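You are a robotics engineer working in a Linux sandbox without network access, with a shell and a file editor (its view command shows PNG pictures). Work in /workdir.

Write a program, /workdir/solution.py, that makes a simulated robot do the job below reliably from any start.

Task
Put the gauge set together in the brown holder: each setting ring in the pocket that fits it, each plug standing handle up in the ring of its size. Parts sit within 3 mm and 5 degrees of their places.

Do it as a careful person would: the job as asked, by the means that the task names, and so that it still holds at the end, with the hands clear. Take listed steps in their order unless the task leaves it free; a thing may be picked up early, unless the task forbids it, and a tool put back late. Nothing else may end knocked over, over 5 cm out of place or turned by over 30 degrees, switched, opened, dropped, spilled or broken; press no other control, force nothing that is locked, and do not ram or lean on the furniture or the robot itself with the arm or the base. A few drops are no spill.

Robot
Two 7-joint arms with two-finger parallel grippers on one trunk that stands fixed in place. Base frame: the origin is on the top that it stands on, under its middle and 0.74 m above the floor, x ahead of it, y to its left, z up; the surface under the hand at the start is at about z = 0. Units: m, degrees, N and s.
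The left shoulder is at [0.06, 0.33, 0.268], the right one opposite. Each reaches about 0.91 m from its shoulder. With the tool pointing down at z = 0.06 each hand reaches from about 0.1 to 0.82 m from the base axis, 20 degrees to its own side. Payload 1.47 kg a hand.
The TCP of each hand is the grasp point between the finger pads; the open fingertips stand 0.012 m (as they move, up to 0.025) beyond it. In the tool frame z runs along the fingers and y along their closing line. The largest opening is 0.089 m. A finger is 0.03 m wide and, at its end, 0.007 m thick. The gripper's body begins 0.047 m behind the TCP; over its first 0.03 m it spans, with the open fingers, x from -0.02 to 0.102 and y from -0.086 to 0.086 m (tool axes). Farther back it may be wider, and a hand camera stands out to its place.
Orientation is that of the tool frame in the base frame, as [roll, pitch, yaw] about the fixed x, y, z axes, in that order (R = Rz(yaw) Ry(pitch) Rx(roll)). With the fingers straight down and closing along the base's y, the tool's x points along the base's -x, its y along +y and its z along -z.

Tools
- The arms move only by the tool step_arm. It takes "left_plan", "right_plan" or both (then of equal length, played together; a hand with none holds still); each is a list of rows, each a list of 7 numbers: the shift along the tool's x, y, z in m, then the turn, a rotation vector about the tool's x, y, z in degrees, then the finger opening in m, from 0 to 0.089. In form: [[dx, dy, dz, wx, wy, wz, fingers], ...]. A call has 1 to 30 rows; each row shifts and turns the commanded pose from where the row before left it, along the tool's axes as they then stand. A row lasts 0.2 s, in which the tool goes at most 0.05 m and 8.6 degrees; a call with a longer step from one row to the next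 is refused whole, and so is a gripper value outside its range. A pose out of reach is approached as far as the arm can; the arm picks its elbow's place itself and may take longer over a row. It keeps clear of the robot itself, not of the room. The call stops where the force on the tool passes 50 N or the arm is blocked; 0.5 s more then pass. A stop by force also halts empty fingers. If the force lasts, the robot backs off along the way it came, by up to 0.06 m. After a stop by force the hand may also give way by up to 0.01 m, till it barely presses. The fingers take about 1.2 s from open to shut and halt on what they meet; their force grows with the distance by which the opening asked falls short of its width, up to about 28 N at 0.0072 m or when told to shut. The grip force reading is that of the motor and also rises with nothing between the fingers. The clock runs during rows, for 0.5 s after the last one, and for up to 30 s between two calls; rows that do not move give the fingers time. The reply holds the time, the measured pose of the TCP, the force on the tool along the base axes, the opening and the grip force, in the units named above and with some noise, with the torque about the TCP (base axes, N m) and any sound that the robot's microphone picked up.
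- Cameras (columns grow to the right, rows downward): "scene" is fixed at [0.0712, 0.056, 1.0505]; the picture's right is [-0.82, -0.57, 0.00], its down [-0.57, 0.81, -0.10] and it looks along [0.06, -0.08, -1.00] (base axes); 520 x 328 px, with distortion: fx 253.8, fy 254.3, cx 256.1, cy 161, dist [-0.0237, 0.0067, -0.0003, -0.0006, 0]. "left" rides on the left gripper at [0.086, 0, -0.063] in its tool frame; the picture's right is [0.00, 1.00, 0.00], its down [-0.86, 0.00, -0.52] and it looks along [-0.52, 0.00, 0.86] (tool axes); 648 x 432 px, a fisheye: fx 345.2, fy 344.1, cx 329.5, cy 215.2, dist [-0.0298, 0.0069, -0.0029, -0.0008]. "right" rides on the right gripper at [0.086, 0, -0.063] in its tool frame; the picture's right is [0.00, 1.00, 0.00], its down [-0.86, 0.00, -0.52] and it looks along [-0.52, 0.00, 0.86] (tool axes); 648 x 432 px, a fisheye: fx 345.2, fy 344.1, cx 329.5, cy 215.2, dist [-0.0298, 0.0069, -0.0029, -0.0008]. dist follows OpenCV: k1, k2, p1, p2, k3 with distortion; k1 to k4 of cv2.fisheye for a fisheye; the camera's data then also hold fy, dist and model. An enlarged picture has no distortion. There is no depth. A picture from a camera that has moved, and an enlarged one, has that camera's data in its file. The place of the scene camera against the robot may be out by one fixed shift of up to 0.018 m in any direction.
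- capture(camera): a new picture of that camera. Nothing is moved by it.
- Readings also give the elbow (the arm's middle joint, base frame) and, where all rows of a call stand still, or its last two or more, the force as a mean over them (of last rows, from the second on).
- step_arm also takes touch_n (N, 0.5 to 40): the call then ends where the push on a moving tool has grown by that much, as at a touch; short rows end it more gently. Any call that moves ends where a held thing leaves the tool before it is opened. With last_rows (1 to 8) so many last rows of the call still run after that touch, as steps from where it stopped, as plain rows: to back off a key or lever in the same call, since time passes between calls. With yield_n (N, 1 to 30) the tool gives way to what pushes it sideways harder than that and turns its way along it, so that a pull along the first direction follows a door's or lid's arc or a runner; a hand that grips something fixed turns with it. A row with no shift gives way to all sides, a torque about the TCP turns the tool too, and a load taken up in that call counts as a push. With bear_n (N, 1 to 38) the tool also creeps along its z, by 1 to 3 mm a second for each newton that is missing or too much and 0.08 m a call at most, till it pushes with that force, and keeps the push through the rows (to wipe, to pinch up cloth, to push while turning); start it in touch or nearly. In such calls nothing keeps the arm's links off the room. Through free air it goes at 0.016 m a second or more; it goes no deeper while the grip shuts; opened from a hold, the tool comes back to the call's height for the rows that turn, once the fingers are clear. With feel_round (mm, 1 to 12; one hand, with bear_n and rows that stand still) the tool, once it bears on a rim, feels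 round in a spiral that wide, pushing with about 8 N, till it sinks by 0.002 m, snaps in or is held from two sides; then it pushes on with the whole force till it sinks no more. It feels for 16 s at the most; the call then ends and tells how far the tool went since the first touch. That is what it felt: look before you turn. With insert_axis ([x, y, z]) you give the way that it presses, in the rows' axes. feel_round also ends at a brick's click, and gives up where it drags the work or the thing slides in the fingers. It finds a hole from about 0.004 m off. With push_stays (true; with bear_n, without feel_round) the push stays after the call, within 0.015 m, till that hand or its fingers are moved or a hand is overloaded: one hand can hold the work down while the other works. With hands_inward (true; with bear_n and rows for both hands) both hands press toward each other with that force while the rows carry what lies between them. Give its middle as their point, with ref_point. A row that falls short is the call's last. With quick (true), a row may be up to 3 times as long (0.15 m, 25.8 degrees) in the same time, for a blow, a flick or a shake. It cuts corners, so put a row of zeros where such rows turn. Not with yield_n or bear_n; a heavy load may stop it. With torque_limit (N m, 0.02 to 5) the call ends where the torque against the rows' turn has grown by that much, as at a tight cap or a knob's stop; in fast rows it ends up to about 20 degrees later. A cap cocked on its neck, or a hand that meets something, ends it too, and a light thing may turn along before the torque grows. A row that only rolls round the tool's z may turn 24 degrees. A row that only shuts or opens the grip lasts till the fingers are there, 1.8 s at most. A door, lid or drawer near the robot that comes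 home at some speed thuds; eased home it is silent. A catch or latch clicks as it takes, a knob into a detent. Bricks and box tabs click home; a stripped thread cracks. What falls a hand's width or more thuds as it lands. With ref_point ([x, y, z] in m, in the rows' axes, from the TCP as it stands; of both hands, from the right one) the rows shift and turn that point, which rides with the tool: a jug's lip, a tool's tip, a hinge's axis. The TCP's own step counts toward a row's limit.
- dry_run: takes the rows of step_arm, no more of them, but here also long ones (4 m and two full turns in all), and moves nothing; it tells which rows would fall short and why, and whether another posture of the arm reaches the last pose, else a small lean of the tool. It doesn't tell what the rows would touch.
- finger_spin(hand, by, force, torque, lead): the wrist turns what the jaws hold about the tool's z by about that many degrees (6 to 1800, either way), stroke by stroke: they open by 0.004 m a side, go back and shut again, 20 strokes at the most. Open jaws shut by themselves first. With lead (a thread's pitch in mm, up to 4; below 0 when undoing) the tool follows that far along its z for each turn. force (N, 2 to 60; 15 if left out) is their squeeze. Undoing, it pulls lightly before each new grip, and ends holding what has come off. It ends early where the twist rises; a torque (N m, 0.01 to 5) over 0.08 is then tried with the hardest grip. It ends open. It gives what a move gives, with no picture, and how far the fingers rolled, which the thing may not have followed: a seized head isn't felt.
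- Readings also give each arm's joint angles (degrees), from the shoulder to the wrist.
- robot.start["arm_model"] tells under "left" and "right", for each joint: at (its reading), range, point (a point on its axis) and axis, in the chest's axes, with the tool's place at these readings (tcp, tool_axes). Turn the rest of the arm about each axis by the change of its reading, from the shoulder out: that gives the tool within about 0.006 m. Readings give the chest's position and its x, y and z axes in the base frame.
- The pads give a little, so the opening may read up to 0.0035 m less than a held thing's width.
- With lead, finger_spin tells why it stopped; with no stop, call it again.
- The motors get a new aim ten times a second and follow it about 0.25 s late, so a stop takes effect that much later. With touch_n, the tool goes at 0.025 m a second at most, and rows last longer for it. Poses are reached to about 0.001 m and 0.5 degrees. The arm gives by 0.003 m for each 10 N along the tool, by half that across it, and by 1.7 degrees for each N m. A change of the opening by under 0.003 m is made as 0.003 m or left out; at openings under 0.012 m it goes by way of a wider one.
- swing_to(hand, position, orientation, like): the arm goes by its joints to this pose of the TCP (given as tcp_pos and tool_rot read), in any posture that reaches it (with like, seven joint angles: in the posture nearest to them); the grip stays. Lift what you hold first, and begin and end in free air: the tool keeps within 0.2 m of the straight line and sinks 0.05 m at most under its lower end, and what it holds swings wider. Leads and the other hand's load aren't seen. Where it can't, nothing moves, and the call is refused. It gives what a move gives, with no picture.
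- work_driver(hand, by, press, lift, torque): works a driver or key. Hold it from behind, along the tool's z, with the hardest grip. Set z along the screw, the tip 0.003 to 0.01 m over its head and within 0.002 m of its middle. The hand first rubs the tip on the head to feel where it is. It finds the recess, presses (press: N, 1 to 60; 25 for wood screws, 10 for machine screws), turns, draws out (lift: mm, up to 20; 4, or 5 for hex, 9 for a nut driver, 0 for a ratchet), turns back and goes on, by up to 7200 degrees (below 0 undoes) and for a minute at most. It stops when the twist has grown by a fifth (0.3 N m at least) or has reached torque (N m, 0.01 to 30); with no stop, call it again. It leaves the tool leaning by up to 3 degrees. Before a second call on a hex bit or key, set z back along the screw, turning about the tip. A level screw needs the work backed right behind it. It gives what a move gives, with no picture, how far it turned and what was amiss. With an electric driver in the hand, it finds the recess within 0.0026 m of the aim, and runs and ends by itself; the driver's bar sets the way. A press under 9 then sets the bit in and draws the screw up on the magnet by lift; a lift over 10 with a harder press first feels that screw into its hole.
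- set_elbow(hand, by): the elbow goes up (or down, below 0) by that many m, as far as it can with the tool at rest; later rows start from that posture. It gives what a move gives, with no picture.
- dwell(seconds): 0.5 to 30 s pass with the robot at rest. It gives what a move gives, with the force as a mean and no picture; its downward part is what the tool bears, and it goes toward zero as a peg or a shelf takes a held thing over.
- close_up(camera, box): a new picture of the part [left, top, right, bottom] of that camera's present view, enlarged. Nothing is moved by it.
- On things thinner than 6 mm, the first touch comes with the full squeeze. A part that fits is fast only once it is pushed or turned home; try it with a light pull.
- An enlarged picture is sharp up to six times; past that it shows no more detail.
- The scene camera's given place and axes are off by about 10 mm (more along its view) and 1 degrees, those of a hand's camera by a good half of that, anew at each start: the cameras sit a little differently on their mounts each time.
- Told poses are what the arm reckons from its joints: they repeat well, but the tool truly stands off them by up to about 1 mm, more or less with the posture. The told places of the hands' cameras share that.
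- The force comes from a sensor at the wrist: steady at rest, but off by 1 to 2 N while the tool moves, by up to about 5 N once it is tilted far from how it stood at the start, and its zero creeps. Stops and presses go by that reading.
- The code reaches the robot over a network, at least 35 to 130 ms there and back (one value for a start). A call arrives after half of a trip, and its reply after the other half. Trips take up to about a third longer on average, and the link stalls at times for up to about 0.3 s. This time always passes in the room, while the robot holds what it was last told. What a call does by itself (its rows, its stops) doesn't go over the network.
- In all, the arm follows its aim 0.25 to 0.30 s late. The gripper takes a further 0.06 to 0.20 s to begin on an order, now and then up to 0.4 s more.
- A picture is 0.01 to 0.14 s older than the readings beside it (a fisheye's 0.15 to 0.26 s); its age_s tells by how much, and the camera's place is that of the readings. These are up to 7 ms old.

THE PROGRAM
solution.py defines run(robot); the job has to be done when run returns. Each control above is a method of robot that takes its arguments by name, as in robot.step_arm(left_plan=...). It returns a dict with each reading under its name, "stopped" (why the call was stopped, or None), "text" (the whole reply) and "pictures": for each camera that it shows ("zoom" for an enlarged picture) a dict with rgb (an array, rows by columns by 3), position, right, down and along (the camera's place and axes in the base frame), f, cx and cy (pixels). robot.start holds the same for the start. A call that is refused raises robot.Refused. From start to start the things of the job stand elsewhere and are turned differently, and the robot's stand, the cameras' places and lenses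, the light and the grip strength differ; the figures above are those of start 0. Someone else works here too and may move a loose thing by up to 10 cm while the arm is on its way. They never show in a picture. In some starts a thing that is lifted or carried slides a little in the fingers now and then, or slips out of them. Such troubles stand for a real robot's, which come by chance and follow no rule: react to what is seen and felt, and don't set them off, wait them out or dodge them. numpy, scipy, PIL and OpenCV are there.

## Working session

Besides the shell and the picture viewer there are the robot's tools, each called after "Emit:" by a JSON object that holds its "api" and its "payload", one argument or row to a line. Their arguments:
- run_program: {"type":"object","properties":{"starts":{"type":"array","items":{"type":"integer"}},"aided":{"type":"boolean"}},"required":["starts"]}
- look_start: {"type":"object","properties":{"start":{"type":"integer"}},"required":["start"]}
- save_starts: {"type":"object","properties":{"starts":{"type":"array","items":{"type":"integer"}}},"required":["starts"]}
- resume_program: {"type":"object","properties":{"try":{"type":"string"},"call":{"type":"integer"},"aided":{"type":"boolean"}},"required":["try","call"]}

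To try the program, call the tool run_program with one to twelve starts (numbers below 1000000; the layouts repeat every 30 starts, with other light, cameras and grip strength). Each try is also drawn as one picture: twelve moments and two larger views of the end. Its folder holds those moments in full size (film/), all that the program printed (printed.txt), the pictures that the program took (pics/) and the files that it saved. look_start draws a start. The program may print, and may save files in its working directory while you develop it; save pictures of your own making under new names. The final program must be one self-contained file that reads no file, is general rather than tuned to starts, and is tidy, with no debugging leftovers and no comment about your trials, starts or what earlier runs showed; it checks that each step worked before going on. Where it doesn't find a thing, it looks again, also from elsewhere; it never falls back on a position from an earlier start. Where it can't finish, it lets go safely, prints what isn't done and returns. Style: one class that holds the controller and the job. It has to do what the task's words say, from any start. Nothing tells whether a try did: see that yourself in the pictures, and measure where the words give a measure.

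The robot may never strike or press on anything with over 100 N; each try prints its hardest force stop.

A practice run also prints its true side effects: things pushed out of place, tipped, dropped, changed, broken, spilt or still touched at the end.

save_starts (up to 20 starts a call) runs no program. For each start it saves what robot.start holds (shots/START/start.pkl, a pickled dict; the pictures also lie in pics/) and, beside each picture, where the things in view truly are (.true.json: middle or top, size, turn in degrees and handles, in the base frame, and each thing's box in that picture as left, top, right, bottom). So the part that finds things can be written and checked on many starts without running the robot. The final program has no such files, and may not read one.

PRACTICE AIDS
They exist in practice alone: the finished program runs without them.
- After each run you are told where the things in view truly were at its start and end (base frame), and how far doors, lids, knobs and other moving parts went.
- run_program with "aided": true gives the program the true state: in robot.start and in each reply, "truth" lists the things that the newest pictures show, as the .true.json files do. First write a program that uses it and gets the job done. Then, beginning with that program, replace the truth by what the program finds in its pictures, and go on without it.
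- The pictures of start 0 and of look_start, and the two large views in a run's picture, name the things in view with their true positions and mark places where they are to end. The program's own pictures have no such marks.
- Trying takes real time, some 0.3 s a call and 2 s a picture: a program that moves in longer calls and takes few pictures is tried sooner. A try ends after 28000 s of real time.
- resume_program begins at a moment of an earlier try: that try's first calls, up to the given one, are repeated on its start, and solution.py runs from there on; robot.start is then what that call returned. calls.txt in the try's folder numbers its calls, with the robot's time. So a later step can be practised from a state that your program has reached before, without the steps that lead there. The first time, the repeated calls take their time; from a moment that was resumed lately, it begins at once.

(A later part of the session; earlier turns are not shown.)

```bash
cd /workdir; ls; wc -l dev/*; cat mk.sh; cat dev/p1_head.py
```

```text
dev
mk.sh
pics
runs
shots
solution.py
start0
tmp
tr.sh
   38 dev/base.py
   50 dev/collect.py
   44 dev/kin0.py
   24 dev/lib.py
  189 dev/p1_head.py
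  244 dev/p1b_vision.py
  481 dev/p2_motion.py
  477 dev/p3_job.py
   84 dev/trace.py
   45 dev/vis0.py
 1676 total
#!/bin/sh
cd /workdir; cat dev/p1_head.py dev/p1b_vision.py dev/p2_motion.py dev/p3_job.py $1 > solution.py; python3 -c "import ast;ast.parse(open('solution.py').read())"; wc -l solution.py
"""Assemble the gauge set: every ring into its pocket, every plug into its ring.

The hand cameras survey the table and are calibrated on the holder's pockets. Each part is
then measured from close by, picked up, measured again in the fingers, felt into its place
and checked there. Lengths are in metres and angles in radians unless stated otherwise.
"""
from types import SimpleNamespace as Record

import cv2
import numpy as np
from scipy import ndimage
from scipy.optimize import least_squares, linear_sum_assignment
from scipy.spatial.transform import Rotation

HANDS = ("right", "left")
SIDE = {"left": 1.0, "right": -1.0}
UP = np.array([0.0, 0.0, 1.0])

# The gauge set, smallest size first. A part's pose is the middle of its foot and its axes.
BORES = (0.008, 0.012, 0.016, 0.020, 0.025)
RING_DIAMETERS = (0.032, 0.038, 0.044, 0.050, 0.056)
SIZES = range(len(BORES))
RING_HEIGHT = 0.018
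RING_CHAMFER = 0.0008
PLUG_HEIGHT = 0.070
PLUG_SHOULDER = 0.0247
PLUG_BAND = (0.0305, 0.0355)
HANDLE_FLATS = (0.0140, 0.0144, 0.0149, 0.0154, 0.0160)
HANDLE_CHAMFER = 0.001
HANDLE_SPINS = np.radians([0, 15, 30, 45])
HOLDER_TOP = 0.018
POCKET_RADII = np.array(RING_DIAMETERS) / 2 + 0.0005
POCKET_FLOOR = 0.012
STAND_FLOOR = 0.008

MIDDLE = {"ring": RING_HEIGHT, "plug": 0.05}   # height of the middle of the edges that are measured
EDGE_RISE = {"steel": 0.08, "light": 0.12, "green": 0.08}
BLOOM = 0.8
LEVEL_SLACK = np.array([0.01, 0.01, 1e-4, 1e-4, 1e-4])
UPRIGHT_SLACK = np.array([0.01, 0.01, 0.006, 0.001, 0.001])
FREE_SLACK = np.array([0.01, 0.01, 0.006, 0.15, 0.15])
HELD_SLACK = np.array([0.002, 0.002, 0.0005, 0.002, 0.002])
SLID_SLACK = np.array([0.004, 0.002, 0.004, 0.01, 0.1])

TRIES = 6               # for each part
OPEN = 0.089
RELEASE = 0.012         # how far the fingers open to let go
DETOUR_COST = 25        # of setting a part down on the way, for another grasp
# Pitches of the tool against an upright part that a grasp may have, each with its cost.
PITCHES = {"ring": ((0, 0), (-15, 5), (15, 5)),
           "plug": ((0, 0), (-15, 2), (15, 3), (-30, 4), (30, 7), (45, 12)),
           "lying": ((-45, 0), (-55, 1), (75, 4), (89, 5))}
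CLEAR_HEIGHT = 0.095    # higher than everything on the table
SWING_HEIGHT = 0.14     # lowest point of hand and load where a joint move begins or ends
CLUTTER_HEIGHT = 0.06   # assumed wherever the bare table has not been seen
PARKED = np.radians([-16, -32, 0, 105, 0, 107, 0])

# Table map: cell centres, indexed [x, y].
CELL = 0.005
MAP_X = np.arange(-0.15, 0.9, CELL)
MAP_Y = np.arange(-1.0, 0.9, CELL)

# Spheres [x, y, z, radius] that stand for the hand in clearance checks, in tool axes.
HAND_SPHERES = np.array([
    [0, 0.03, 0.005, 0.027], [0, -0.03, 0.005, 0.027], [0, 0.048, -0.04, 0.029],
    [0, -0.048, -0.04, 0.029], [0, 0.03, -0.09, 0.026], [0, -0.03, -0.09, 0.026],
    [0.086, 0, -0.065, 0.012], [0, 0, -0.15, 0.048], [0, 0, -0.2, 0.048], [0, 0, -0.25, 0.04]])
# Capsules (end, end, radius) that stand for the camera mast.
MAST = (((0, 0, 0), (0, 0, 0.05), 0.048), ((0, 0, 0.11), (0.04, 0, 0.11), 0.008),
        ((0, 0, 0.12), (-0.08, 0, 0.8), 0.018))


def unit(v):
    return v / np.linalg.norm(v, axis=-1, keepdims=True)


def turn(rotvec):
    return Rotation.from_rotvec(rotvec).as_matrix()


def rotvec_of(matrix):
    return Rotation.from_matrix(matrix).as_rotvec()


def align(a, b):
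    """Smallest rotation that takes the unit vector a to the unit vector b."""
    axis = np.cross(a, b)
    sine = np.linalg.norm(axis, axis=-1, keepdims=True)
    return turn(axis / (sine + 1e-12) * np.arctan2(sine, np.sum(a * b, axis=-1, keepdims=True)))


def tilt_of(axes):
    """Angle in degrees between a part's axis and the vertical."""
    return np.degrees(np.arccos(np.clip(axes[2, 2], -1, 1)))


def wrist_turn(posture):
    """0 for a posture with the wrist the usual way round, 1 or -1 with the wrist flipped."""
    return round(posture[4] / np.pi)


def tool_axes(yaw, pitch=0.0):
    """Fingers down and camera towards -x, pitched (camera up) and yawed, both in degrees."""
    return Rotation.from_euler("ZY", [yaw, pitch], degrees=True).as_matrix() * [-1, 1, -1]


def fingertip(opening):
    """How far the fingertips stand beyond the TCP; their linkage pushes them out as they shut."""
    return np.sqrt(0.055 ** 2 - (opening / 2 - 0.009) ** 2) - 0.030


def segment_distance(points, a, b):
    span = b - a
    share = np.sum((points - a) * span, axis=-1) / (np.sum(span * span, axis=-1) + 1e-12)
    return np.linalg.norm(points - a - np.clip(share, 0, 1)[..., None] * span, axis=-1)


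def circle(count, start=0.0):
    angles = start + np.linspace(0, 2 * np.pi, count, endpoint=False)
    return np.stack([np.cos(angles), np.sin(angles), np.zeros(count)], axis=1)


def project(view, points):
    """Pixels at which a view shows points of the base frame."""
    q = (points - view.origin) @ view.axes
    off_axis = np.hypot(q[..., 0], q[..., 1]) + 1e-12
    angle = np.arctan2(off_axis, q[..., 2])
    if view.dist is None:
        radius = np.tan(np.minimum(angle, 1.5))
    else:
        radius = angle * np.polyval(view.dist, np.minimum(angle, 1.3) ** 2)
    return q[..., :2] * (radius / off_axis)[..., None] * view.focal + view.centre


def rays(view, pixels):
    """Unit directions of pixels, in the camera's own axes."""
    q = (np.asarray(pixels, float) - view.centre) / view.focal
    radius = np.linalg.norm(q, axis=-1, keepdims=True) + 1e-12
    angle = np.arctan(radius)
    if view.dist is not None:
        for _ in range(8):
            angle = radius / np.polyval(view.dist, angle ** 2)
    return np.concatenate([q * np.sin(angle) / radius, np.cos(angle)], axis=-1)


def meet_level(view, directions, height):
    """Points where rays of a view meet a horizontal plane."""
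    d = directions @ view.axes.T
    return view.origin + d * ((height - view.origin[2]) / np.minimum(d[..., 2], -1e-6))[..., None]


def sample(image, pixels):
    """Values of a float image at pixels; nan outside it."""
    flat = pixels.reshape(-1, 2)
    values = ndimage.map_coordinates(image, [flat[:, 1], flat[:, 0]], order=1, cval=np.nan)
    return values.reshape(pixels.shape[:-1])


def feature(view, name):
    """A single-channel image of the view that brings out one material; nan behind the fingers."""
    if name not in view.features:
        r, g, b = cv2.split(cv2.GaussianBlur(view.rgb.astype(np.float32), (0, 0), 0.7))
        least, most = np.minimum(np.minimum(r, g), b), np.maximum(np.maximum(r, g), b)
        image = {
            "steel": lambda: np.log(least + 12) - 0.5 * np.log(most + 12),
            "light": lambda: np.log(g + 12),
            "green": lambda: (g - np.maximum(r, b)) / (g + 12),
            "felt": lambda: (1 - 2.5 * (g - b) / (most - least + 3)) * (r > 1.2 * np.maximum(g, b) + 3),
            "fitting": lambda: 1.0 * ((r > 0.9 * most) & (most > 60)),
            "table": lambda: (np.minimum(g, b) - r) / (np.maximum(g, b) + 12),
        }[name]()
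        view.features[name] = np.where(view.hidden, np.nan, image).astype(np.float32)
    return view.features[name]


def level_grid(xs, ys, height):
    return np.stack(np.broadcast_arrays(xs[:, None], ys[None, :], height), axis=-1)


def find_steps(image, pixels, normals, reach):
    """Offset and size of the strongest rise of an image along each normal, within reach pixels."""
    offsets = np.arange(-np.ceil(reach) - 3, np.ceil(reach) + 3.1, 0.5)
    profile = sample(image, pixels[:, None] + offsets[:, None] * normals[:, None])
    rise = np.nan_to_num(7 * ndimage.gaussian_filter1d(profile, 2.0, order=1, radius=5)[:, 5:-5])
    offsets = offsets[5:-5]
    best = np.clip((rise * (1 - 0.3 * (offsets / offsets[-1]) ** 2)).argmax(axis=1), 1, len(offsets) - 2)
    before, peak, after = (rise[np.arange(len(best)), best + k] for k in (-1, 0, 1))
    shift = np.clip(0.5 * (before - after) / np.minimum(before - 2 * peak + after, -1e-6), -1, 1)
    return offsets[best] + 0.5 * shift, np.where(np.isfinite(profile).all(axis=1), peak, np.nan)
```

```bash
cd /workdir; cat dev/p2_motion.py | head -520
```

```text
class GaugeSetJob:
    """Controller and job. A step that fails raises RuntimeError, and the job recovers from it."""

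    def __init__(self, robot):
        self.robot = robot
        self.troubles = (RuntimeError, robot.Refused)
        self.state = robot.start
        self.opening = dict.fromkeys(HANDS, OPEN)
        self.aim = {hand: self.pose(hand) for hand in HANDS}
        self.load = dict.fromkeys(HANDS)
        self.arms = {hand: self.arm_model(hand) for hand in HANDS}
        self.mount = {hand: np.zeros(6) for hand in HANDS}
        self.camera = {}
        for hand in HANDS:
            view = self.make_view(hand, robot.start["pictures"][hand])
            position, axes = view.tool
            self.camera[hand] = Record(offset=(view.origin - position) @ axes,
                                       along=view.axes[:, 2] @ axes, wide=view)
        self.terrain = np.full((len(MAP_X), len(MAP_Y)), CLUTTER_HEIGHT)
        self.table = Record(front=0.68, right=-0.56)
        self.pockets = None
        self.parts = [Record(kind=kind, size=size, pose=None, last_seen=None, grip=None,
                             tries=0, doubted=False, done=False)
                      for kind in ("ring", "plug") for size in SIZES]

    # Kinematics

    def pose(self, hand):
        axes = Rotation.from_euler("xyz", self.state[f"{hand}_tool_rot"], degrees=True)
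        return np.array(self.state[f"{hand}_tcp_pos"], float), axes.as_matrix()

    def joints(self, hand):
        return np.radians(self.state[f"{hand}_joint angles"])

    def arm_model(self, hand):
        model = self.state["arm_model"][hand]
        chest = np.array(self.state["chest position"])
        axes = unit(np.array(model["axis"]))
        low, high = np.radians(model["range"]).T
        return Record(at=np.radians(model["at"]), low=low, high=high, axes=axes,
                      points=chest + model["point"], tcp=chest + model["tcp"],
                      tool=np.array(model["tool_axes"]).T,
                      skew=np.array([np.cross(np.eye(3), axis) for axis in axes]))

    def forward(self, hand, q):
        """TCP, tool axes, joint points and joint axes for a batch of postures."""
        arm = self.arms[hand]
        rotation, shift = np.tile(np.eye(3), (len(q), 1, 1)), np.zeros((len(q), 3))
        points, axes = np.empty((2, len(q), 7, 3))
        for i, skew in enumerate(arm.skew):
            points[:, i] = rotation @ arm.points[i] + shift
            axes[:, i] = rotation @ arm.axes[i]
            angle = (q[:, i] - arm.at[i])[:, None, None]
            rotation = rotation @ (np.eye(3) + np.sin(angle) * skew + (1 - np.cos(angle)) * (skew @ skew))
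            shift = points[:, i] - rotation @ arm.points[i]
        return rotation @ arm.tcp + shift, rotation @ arm.tool, points, axes

    def inverse(self, hand, positions, axes, seeds, steps=30):
        """Postures near the seeds that reach a batch of poses, and which of them do reach."""
        arm, q = self.arms[hand], seeds
        for step in range(steps + 1):
            tcp, tool, points, joint_axes = self.forward(hand, q)
            error = np.hstack([positions - tcp, 0.25 * rotvec_of(axes @ tool.transpose(0, 2, 1))])
            miss = np.linalg.norm(error, axis=1)
            if step == steps or miss.max() < 3e-4:
                return q, miss < 1e-3
            jacobian = np.concatenate([np.cross(joint_axes, tcp[:, None] - points), 0.25 * joint_axes], 2)
            pull = (jacobian @ error[..., None])[..., 0]
            jacobian[((q < arm.low + 0.03) & (pull < 0)) | ((q > arm.high - 0.03) & (pull > 0))] = 0
            normal = jacobian.transpose(0, 2, 1) @ jacobian + 2e-4 * np.eye(6)
            change = (jacobian @ np.linalg.solve(normal, error[..., None]))[..., 0]
            change *= np.minimum(1, 0.4 / (np.abs(change).max(axis=1, keepdims=True) + 1e-9))
            q = np.clip(q + change, arm.low + 0.02, arm.high - 0.02)

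    def clearances(self, hand, q):
        """Gaps of a batch of postures to the robot itself, to the walls and to the table."""
        tcp, tool, points, axes = self.forward(hand, q)
        shoulder, upper, elbow, wrist = (points[:, None, i] for i in (0, 2, 3, 4))
        forearm = wrist + SIDE[hand] * axes[:, None, 4] * np.array([0, 0.08, 0.16])[:, None]
        centres = np.concatenate([tcp[:, None] + HAND_SPHERES[:, :3] @ tool.transpose(0, 2, 1), forearm], 1)
        radii = np.r_[HAND_SPHERES[:, 3], 0.055, 0.045, 0.045]
        housing = 0.04 * axes[:, None, 1]
        capsules = [(shoulder * [1, 1, 0], shoulder - 0.1 * UP, 0.074), (shoulder - 0.1 * UP, shoulder, 0.063),
                    (shoulder - housing, shoulder + housing, 0.053),
                    (shoulder, shoulder + 0.6 * (upper - shoulder), 0.05)]
        capsules += [(np.array(a), np.array(b), radius) for a, b, radius in MAST]
        other = HANDS[1 - HANDS.index(hand)]
        other_tcp, _, other_points, _ = self.forward(other, PARKED[None])
        chain = [other_points[0, 0] * [1, 1, 0], *other_points[0, [0, 3, 4, 6]], other_tcp[0]]
        capsules += [(a, b, 0.075) for a, b in zip(chain, chain[1:])]
        robot = np.min([segment_distance(centres, a, b) - radii - radius for a, b, radius in capsules], (0, 2))
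        outline = np.concatenate([centres, elbow], axis=1)
        margin = np.r_[np.maximum(radii, 0.04), 0.075]
        walls = np.minimum(self.table.front - outline[..., 0], outline[..., 1] - self.table.right) - margin
        return robot, walls.min(axis=1), (outline[..., 2] - margin).min(axis=1)

    def posture_cost(self, hand, q):
        """Low for postures with the elbow up, the joints off their ends and room all round."""
        arm = self.arms[hand]
        robot, walls, _ = self.clearances(hand, q)
        points = self.forward(hand, q)[2]
        elbow, wrist = points[:, 3] - points[:, 0], points[:, 4] - points[:, 0]
        swivel = np.sum(elbow * unit(np.cross(wrist, UP)), axis=1)
        slack = np.minimum(q - arm.low, arm.high - q) / np.radians([35, 20, 35, 12, 12, 20, 50])
        cost = (swivel / 0.14) ** 2 + 1.5 * (np.abs(q[:, 4]) > 1.6) + 2 * (np.abs(q[:, 2]) > 1.6)
        cost += 2 * np.sum(np.clip(1 - slack, 0, 1) ** 2, axis=1)
        cost += 3 * np.clip(1 - q[:, 3] / 0.7, 0, 1) + 10 * np.clip(-elbow[:, 2] / 0.1, 0, None)
        cost += 5 * np.clip(1 - robot / 0.02, 0, None) ** 2 + 5 * np.clip(1 - walls / 0.04, 0, None) ** 2
        return np.where((robot > -0.012) & (walls > -0.01), cost, np.inf)

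    def rank(self, hand, options, moving=True):
        """Options (pose, hover, cost) that the hand can take, cheapest first, each with its posture."""
        if not options:
            return []
        seeds = np.array([[swivel, -0.4, -swivel, 2.3, roll * np.sign(spin), -1.1 if roll else 1.1, spin]
                          for swivel in (0, 0.5, -0.5, 1.1, -1.1) for spin in (-1.8, 1.8)
                          for roll in (0, 2.8, -2.8)])
        index = np.repeat(np.arange(len(options)), len(seeds))
        positions, axes = (np.array([option.pose[k] for option in options])[index] for k in (0, 1))
        hovers = np.array([option.hover for option in options])[index]
        q = np.tile(seeds, (len(options), 1))
        reach = positions - self.arms[hand].points[0]
        q[:, 0] -= SIDE[hand] * np.arctan2(reach[:, 1], reach[:, 0])
        q, reached = self.inverse(hand, positions, axes, q)
        if not reached.any():
            return []
        q, index = q[reached], index[reached]
        above, reached = self.inverse(hand, hovers[reached], axes[reached], q, steps=12)
        cost = np.maximum(self.posture_cost(hand, q), self.posture_cost(hand, above))
        cost += np.array([option.cost for option in options])[index]
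        if moving:
            cost += 0.15 * np.linalg.norm(above - self.joints(hand), axis=1)
        ranked = {}
        for i in np.argsort(cost):
            family = (index[i], wrist_turn(above[i]))
            if reached[i] and np.isfinite(cost[i]) and family not in ranked:
                ranked[family] = Record(**{**vars(options[index[i]]), "hand": hand,
                                           "cost": cost[i], "posture": above[i]})
        return list(ranked.values())

    # Motion

    def rows(self, hand, poses, step=0.04, degrees=8.0):
        """Plan rows that take the commanded pose through the given poses in straight lines."""
        rows, (position, axes) = [], self.aim[hand]
        for goal, goal_axes in poses:
            rotvec = rotvec_of(axes.T @ goal_axes)
            count = int(max(np.linalg.norm(goal - position) / step, np.degrees(np.linalg.norm(rotvec)) / degrees)) + 1
            for i in range(count):
                shift = (goal - position) @ axes @ turn(rotvec * i / count)
                rows.append((np.r_[shift, np.degrees(rotvec)] / count).tolist() + [self.opening[hand]])
            position, axes = goal, goal_axes
        return rows

    def still(self, hand, count=1):
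        return [[0.0] * 6 + [self.opening[hand]]] * count

    def take_reply(self, hand, reply, aim):
        """Store the readings; the aim stands for the commanded pose while the tool is close to it."""
        self.state = reply
        position, axes = self.pose(hand)
        near = np.linalg.norm(aim[0] - position) < 0.002
        aligned = np.linalg.norm(rotvec_of(aim[1].T @ axes)) < 0.015
        self.aim[hand] = (aim[0] if near else position, aim[1] if aligned else axes)
        return reply["stopped"]

    def move(self, hand, *poses, step=0.04, **options):
        """Go through the poses; returns why the hand was stopped, or None."""
        rows = self.rows(hand, poses, step) + ([] if options else self.still(hand))
        for first in range(0, len(rows), 30):
            reply = self.robot.step_arm(**{f"{hand}_plan": rows[first:first + 30]}, **options)
            if self.take_reply(hand, reply, poses[-1]):
                return reply["stopped"]
        return None

    def go(self, hand, *poses, step=0.04):
        """A move through free air, which has to arrive."""
        stopped = self.move(hand, *poses, step=step)
        if stopped or np.linalg.norm(self.pose(hand)[0] - poses[-1][0]) > 0.006:
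            raise RuntimeError(f"the {hand} hand did not arrive: {stopped or 'out of reach'}")

    def set_fingers(self, hand, opening):
        self.opening[hand] = float(np.clip(opening, 0, OPEN))
        reply = self.robot.step_arm(**{f"{hand}_plan": self.still(hand, 2)})
        self.take_reply(hand, reply, self.aim[hand])
        return reply[f"{hand}_width"]

    def dry_run(self, hand, poses, step=0.06, degrees=25.0):
        rows = self.rows(hand, poses, step, degrees)
        if len(rows) > 30:
            return self.dry_run(hand, poses, step * 1.5, degrees * 1.5)
        return self.robot.dry_run(**{f"{hand}_plan": rows})["text"]

    def in_reach(self, hand, *poses):
        return "fall short" not in self.dry_run(hand, poses)

    def lowest_point(self, hand, axes):
        """How far the hand and its load reach below the TCP at an orientation."""
        points = self.hand_points(self.state[f"{hand}_width"])
        if self.load[hand]:
            points = np.vstack([points, self.load[hand].grip[0]])
        return -(points @ axes[2]).min()

    def rise(self, hand, height):
        """Lift until the lowest point of hand and load is at a height; give way where the robot is in the way."""
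        position, axes = self.aim[hand]
        lift = height + self.lowest_point(hand, axes) - position[2]
        if lift < 0.004:
            return
        first = (position + min(lift, 0.03) * UP, axes)
        away = unit((position - self.arms[hand].points[0]) * [1, 1, 0])
        for drift in (np.zeros(3), -axes[:, 2] * [1, 1, 0], 0.6 * away, np.array([0.6, 0, 0])):
            goal = (first[0] + max(lift - 0.03, 0) * (UP + drift), axes)
            if self.in_reach(hand, first, goal):
                break
        self.go(hand, first, goal, step=0.025)

    def swing(self, hand, pose, posture):
        orientation = Rotation.from_matrix(pose[1]).as_euler("xyz", degrees=True)
        try:
            reply = self.robot.swing_to(hand=hand, position=pose[0].tolist(), orientation=orientation.tolist(),
                                        like=np.degrees(posture).tolist())
        except self.robot.Refused:
            return False
        if self.take_reply(hand, reply, pose):
            raise RuntimeError(f"the {hand} hand was stopped on its way: {reply['stopped']}")
        return True

    def swing_is_clear(self, hand, posture):
        """Whether turning the joints evenly to a posture keeps off the robot, the walls and the things."""
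        robot, walls, table = self.clearances(hand, np.linspace(self.joints(hand), posture, 16))
        return (robot.min() > min(robot[0], robot[-1], 0.01) - 0.008
                and walls.min() > min(walls[0], walls[-1], 0.03) - 0.01
                and table.min() > min(table[0], table[-1]) - 0.025)

    def travel(self, hand, pose, posture):
        """Swing to a pose high over the table, by way of a raised arm if the direct way is not clear."""
        self.rise(hand, SWING_HEIGHT)
        for wrist in (self.joints(hand)[4:], posture[4:]):
            if self.swing_is_clear(hand, posture) and self.swing(hand, pose, posture):
                return True
            raised = np.r_[0.45, -0.1, 0.0, 1.8, wrist]
            tcp, tool = self.forward(hand, raised[None])[:2]
            self.swing(hand, (tcp[0], tool[0]), raised)
        return self.swing(hand, pose, posture)

    def visit(self, hand, options, tries=6):
        """Go to the hover point of the best option from which the hand gets on to its pose."""
        for option in self.rank(hand, options)[:tries]:
            if self.travel(hand, (option.hover, option.pose[1]), option.posture):
                if option.hover is option.pose[0]:
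                    return True
                if self.in_reach(hand, option.pose):
                    self.go(hand, option.pose)
                    return True
        return False

    def park(self, hand):
        """Take the hand high up to its own side, out of the other one's way."""
        tcp, tool = self.forward(hand, PARKED[None])[:2]
        if np.linalg.norm(self.pose(hand)[0] - tcp[0]) > 0.02 and not self.travel(hand, (tcp[0], tool[0]), PARKED):
            raise RuntimeError(f"the {hand} hand found no way to its side")

    def make_way_for(self, hand):
        self.park(HANDS[1 - HANDS.index(hand)])

    def hand_points(self, opening):
        """Points on the outside of the fingers, gripper body, camera and wrist, in tool axes."""
        tip, half = fingertip(opening), opening / 2
        fingers = [[x, side * (half + y), tip - z] for x in (-0.015, 0, 0.015) for side in (-1, 1)
                   for y, z in ((0.001, 0), (0.008, 0), (0.016, 0.02), (0.03, 0.045))]
        body = [[x, y, -0.047] for x in (-0.02, 0.02) for y in (-0.07, -0.035, 0, 0.035, 0.07)]
        camera = [[x, y, z] for x in (0.07, 0.102) for y in (-0.02, 0.02) for z in (-0.047, -0.08)]
        wrist = [0.048 * circle(8) - z * UP for z in (0.1, 0.15, 0.2, 0.25)]
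        return np.vstack([fingers, body, camera, *wrist])

    # Pictures

    def make_view(self, hand, picture):
        left, _, right = np.linalg.svd(np.array([picture[k] for k in ("right", "down", "along")]).T)
        fisheye = picture.get("model") == "fisheye"
        view = Record(hand=hand, rgb=picture["rgb"], features={}, tool=self.pose(hand),
                      told=(np.array(picture["position"], float), left @ right),
                      focal=np.array([picture["f"], picture.get("fy", picture["f"])]),
                      centre=np.array([picture["cx"], picture["cy"]]),
                      dist=np.r_[np.array(picture["dist"])[::-1], 1] if fisheye else None)
        self.apply_mount(view, self.mount[hand])
        view.hidden = self.finger_mask(view) if fisheye else np.zeros(view.rgb.shape[:2], bool)
        return view

    @staticmethod
    def apply_mount(view, mount):
        """Correct the told camera pose by a shift and a turn in the camera's own axes."""
        view.origin = view.told[0] + view.told[1] @ mount[:3]
        view.axes = view.told[1] @ turn(mount[3:])

    def finger_mask(self, view):
        """Pixels of a whole picture that show the fingers or lie outside the lens's circle."""
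        width = self.state[f"{view.hand}_width"]
        mask = (cv2.dilate(view.rgb.max(axis=2), np.ones((5, 5))) < 4).astype(np.uint8)
        for side in (-1, 1):
            corners = np.array([[x, side * (width / 2 + y), fingertip(width) - z] for x in (-0.02, 0.02)
                                for y, z in ((-0.006, -0.006), (0.016, -0.006), (-0.006, 0.08), (0.045, 0.07))])
            outline = project(view, view.tool[0] + corners @ view.tool[1].T)
            cv2.fillConvexPoly(mask, cv2.convexHull(outline.astype(np.int32)), 1)
        return cv2.dilate(mask, np.ones((9, 9))) > 0

    def picture(self, hand):
        return self.make_view(hand, self.robot.capture(camera=hand)["pictures"][hand])

    def close_up(self, hand, points):
        """An enlarged picture that takes in the given points of the base frame."""
        wide = self.camera[hand].wide
        position, axes = self.pose(hand)
        self.apply_mount(wide, self.mount[hand])
        pixels = project(wide, wide.tool[0] + (points - position) @ axes @ wide.tool[1].T)
        size = np.array(wide.rgb.shape[1::-1])
        half = np.clip(np.ptp(pixels, axis=0).max() / 2 + 6, 54, size[1] / 2)
        middle = np.clip((pixels.min(axis=0) + pixels.max(axis=0)) / 2, half, size - half)
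        box = np.r_[middle - half, middle + half].astype(int).tolist()
        return self.make_view(hand, self.robot.close_up(camera=hand, box=box)["pictures"]["zoom"])

    def aim_camera(self, hand, target, distance, yaws, pitch, costs=None):
        """Bring the camera to a distance from a point, looking at it, at one of the yaws."""
        camera, options = self.camera[hand], []
        for i, yaw in enumerate(yaws):
            axes = tool_axes(yaw, pitch)
            position = target - axes @ (camera.offset + distance * camera.along)
            lift = SWING_HEIGHT + self.lowest_point(hand, axes) - position[2]
            options.append(Record(pose=(position, axes), hover=position + lift * UP if lift > 0 else position,
                                  cost=0 if costs is None else costs[i]))
        if not self.visit(hand, options, tries=4):
            return False
        self.set_fingers(hand, OPEN)
        return True

    # The table and the holder

    def overview(self, hand):
        """A whole picture, which also adds to the map. The walls are taken to stand at the table's edges."""
        view = self.picture(hand)
        grid = level_grid(MAP_X, MAP_Y, 0.0)
        steep = np.linalg.norm(grid[..., :2] - view.origin[:2], axis=-1) < 2 * view.origin[2]
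        fitting = np.nan_to_num(sample(feature(view, "fitting"), project(view, grid + HOLDER_TOP * UP))) * steep
        self.terrain[(fitting > 0.5) & (self.terrain > HOLDER_TOP)] = HOLDER_TOP
        colour = np.nan_to_num(sample(feature(view, "table"), project(view, grid))) * steep
        if (colour > 0.2).any():
            self.terrain[colour > max(0.2, 0.5 * np.median(colour[colour > 0.2]))] = 0.0
        wide = ndimage.binary_opening(self.terrain == 0, np.ones((9, 9)))
        if wide.any():
            self.table.front = max(self.table.front, MAP_X[wide.any(axis=1)].max() - 0.01)
            self.table.right = min(self.table.right, MAP_Y[wide.any(axis=0)].min() + 0.01)
        return view

    def scan(self, hand, attempt=0):
        """Overlapping pictures of the hand's half of the table; each attempt looks from other places."""
        self.make_way_for(hand)
        shift, yaw = ((0.0, 180), (0.05, 140), (-0.04, 220))[attempt % 3]
        views = []
        for y in (-0.06, -0.30, -0.54) if hand == "right" else (0.16, 0.34):
            for x, pitch in ((0.22, 3), (0.46, 36)):
                target = np.array([x + shift, max(y + shift, self.table.right + 0.18), 0.0])
                if self.aim_camera(hand, target, 0.40 - abs(shift), (yaw - 15, yaw, yaw + 15), pitch, (0.5, 0, 0.5)):
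                    views.append(self.overview(hand))
        return views

    @staticmethod
    def felt_patches(view):
        """Middle and radius of each round patch of red felt in a view."""
        cell = 0.001
        xs, ys = (np.arange(c - 0.45, c + 0.45, cell) for c in view.origin[:2])
        felt = np.nan_to_num(sample(feature(view, "felt"), project(view, level_grid(xs, ys, HOLDER_TOP))))
        mask = ndimage.binary_opening(ndimage.gaussian_filter(felt, 1.0) > 0.5, np.ones((5, 5)))
        patches = []
        for contour in cv2.findContours(mask.astype(np.uint8), cv2.RETR_EXTERNAL, cv2.CHAIN_APPROX_NONE)[0]:
            (j, i), radius = cv2.minEnclosingCircle(contour)
            if 0.012 < radius * cell < 0.035 and cv2.contourArea(contour) > 0.65 * np.pi * radius ** 2:
                patches.append(np.array([xs[0] + i * cell, ys[0] + j * cell, radius * cell]))
        return patches

    def find_pockets(self, views):
        """Rough middles of the pockets, smallest first; None unless the views show a row of all five."""
        patches = np.array([patch for view in views for patch in self.felt_patches(view)]).reshape(-1, 3)
        close = np.linalg.norm(patches[:, None, :2] - patches[:, :2], axis=-1) < 0.02
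        pockets = [np.median(patches[close[i]], axis=0) for i in peaks(patches, close.sum(axis=1), 0, 0.035, 5)]
        if len(pockets) < len(BORES):
            return None
        pockets = np.array(sorted(pockets, key=lambda pocket: pocket[2]))
        gaps = np.linalg.norm(np.diff(pockets[:, :2], axis=0), axis=1) - POCKET_RADII[1:] - POCKET_RADII[:-1]
        return pockets[:, :2] if np.abs(pockets[:, 2] - POCKET_RADII).max() < 0.005 and gaps.max() < 0.04 else None

    @staticmethod
    def pocket_rim(view, middle, radius, reach):
        """Rays to a pocket's rim near a guess, with the middle that they give; None if it isn't seen."""
        outward = circle(72)
        middle = np.r_[middle[:2], HOLDER_TOP]
        for reach in (reach, 0.0015):
            pixels = project(view, middle + radius * outward)
            normals = project(view, middle + (radius + reach) * outward) - pixels
            span = np.median(np.linalg.norm(normals, axis=1))
            offsets, rise = find_steps(feature(view, "light"), pixels, unit(normals), min(span, 30))
            seen = rise > 0.1
            if seen.mean() < 0.45:
                return None
            directions = rays(view, (pixels + offsets[:, None] * unit(normals))[seen])
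            points = meet_level(view, directions, HOLDER_TOP)[:, :2]
            fit = least_squares(lambda c: np.linalg.norm(points - c[:2], axis=1) - c[2], np.r_[middle[:2], radius],
                                loss="cauchy", f_scale=0.0003, x_scale=0.001)
            middle[:2] = fit.x[:2]
        good = np.abs(fit.fun) < 0.0006
        if good.sum() < 0.45 * len(outward) or abs(fit.x[2] - radius) > 0.003:
            return None
        return Record(rays=directions[good], middle=middle, share=good.sum() / len(outward))

    def calibrate(self, hand, views):
        """Add looks at the pockets from all round to the views; fit their places and the camera's mounting."""
        self.make_way_for(hand)
        nearest = self.pockets[np.argsort(np.linalg.norm(self.pockets - [0.3, 0.2 * SIDE[hand]], axis=1))]
        wanted = len(views) + 5
        for yaw, pitch, which in ((0, 0, 1), (80, 25, 2), (180, -5, 0), (280, 25, 2), (330, 20, 0),
                                  (130, 0, 1), (230, 0, 2), (30, 10, 0), (180, 20, 1)):
            target = np.r_[nearest[which], HOLDER_TOP]
            if len(views) < wanted and self.aim_camera(hand, target, 0.21, (yaw - 20, yaw, yaw + 20), pitch, (0.3, 0, 0.3)):
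                views.append(self.overview(hand))
        sightings = []
        for view in views:
            for patch in self.felt_patches(view):
                distance = np.linalg.norm(self.pockets - patch[:2], axis=1)
                size = distance.argmin()
                rim = self.pocket_rim(view, patch, POCKET_RADII[size], 0.005)
                steep = np.linalg.norm(patch[:2] - view.origin[:2]) < 0.9 * view.origin[2]
                if distance[size] < 0.026 and steep and rim and rim.share > 0.75:
                    sightings.append(Record(view=view, size=size, rays=rim.rays[::2]))
        if len({id(sighting.view) for sighting in sightings}) < 4:
            raise RuntimeError(f"the {hand} camera sees too little of the holder")

        def residuals(x):
            pockets, errors = x[6:].reshape(-1, 2), []
            for sighting in sightings:
                self.apply_mount(sighting.view, x[:6])
                points = meet_level(sighting.view, sighting.rays, HOLDER_TOP)
                radii = np.linalg.norm(points[:, :2] - pockets[sighting.size], axis=1)
                errors.append((radii - radii.mean()) * 0.2 / np.linalg.norm(points - sighting.view.origin, axis=1))
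            return np.concatenate(errors + [0.03 * x[:6], 0.01 * (pockets - self.pockets).ravel()])

        fit = least_squares(residuals, np.r_[np.zeros(6), self.pockets.ravel()],
                            loss="soft_l1", f_scale=0.0005, x_scale=0.01)
        if np.median(np.abs(fit.fun)) > 0.001:
            raise RuntimeError(f"the {hand} camera's pictures of the holder disagree")
        self.mount[hand], self.pockets = fit.x[:6], fit.x[6:].reshape(-1, 2)
        for view in views:
            self.apply_mount(view, self.mount[hand])

    def heights(self, skip=None):
        """Map of the heights of all that stands on the table, but for one part."""
        grid = level_grid(MAP_X, MAP_Y, 0.0)
        heights = self.terrain.copy()
        ends = np.c_[self.pockets[[0, -1]], [0, 0]]
        heights[segment_distance(grid, *ends) < POCKET_RADII[-1] + 0.008] = HOLDER_TOP
        for part in self.parts:
            if part.pose is not None and part is not skip:
                inside = self.footprint(part, 0.002)
                heights[inside] = np.maximum(heights[inside], outline_of(part.kind, part.size, part.pose)[:, 2].max())
        return heights

    @staticmethod
    def footprint(part, margin):
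        """Cells of the map within a margin of a part."""
        foot, axes = part.pose
        radius, height = (RING_DIAMETERS[part.size] / 2, RING_HEIGHT) if part.kind == "ring" else (0.011, PLUG_HEIGHT)
        ends = np.array([foot, foot + height * axes[:, 2]]) * [1, 1, 0]
        return segment_distance(level_grid(MAP_X, MAP_Y, 0.0), *ends) < radius + margin

    @staticmethod
    def overlap(heights, points):
        """How far points reach below the heights of a map."""
        i = np.clip(np.rint((points[..., 0] - MAP_X[0]) / CELL).astype(int), 0, len(MAP_X) - 1)
        j = np.clip(np.rint((points[..., 1] - MAP_Y[0]) / CELL).astype(int), 0, len(MAP_Y) - 1)
        return heights[i, j] - points[..., 2]
```

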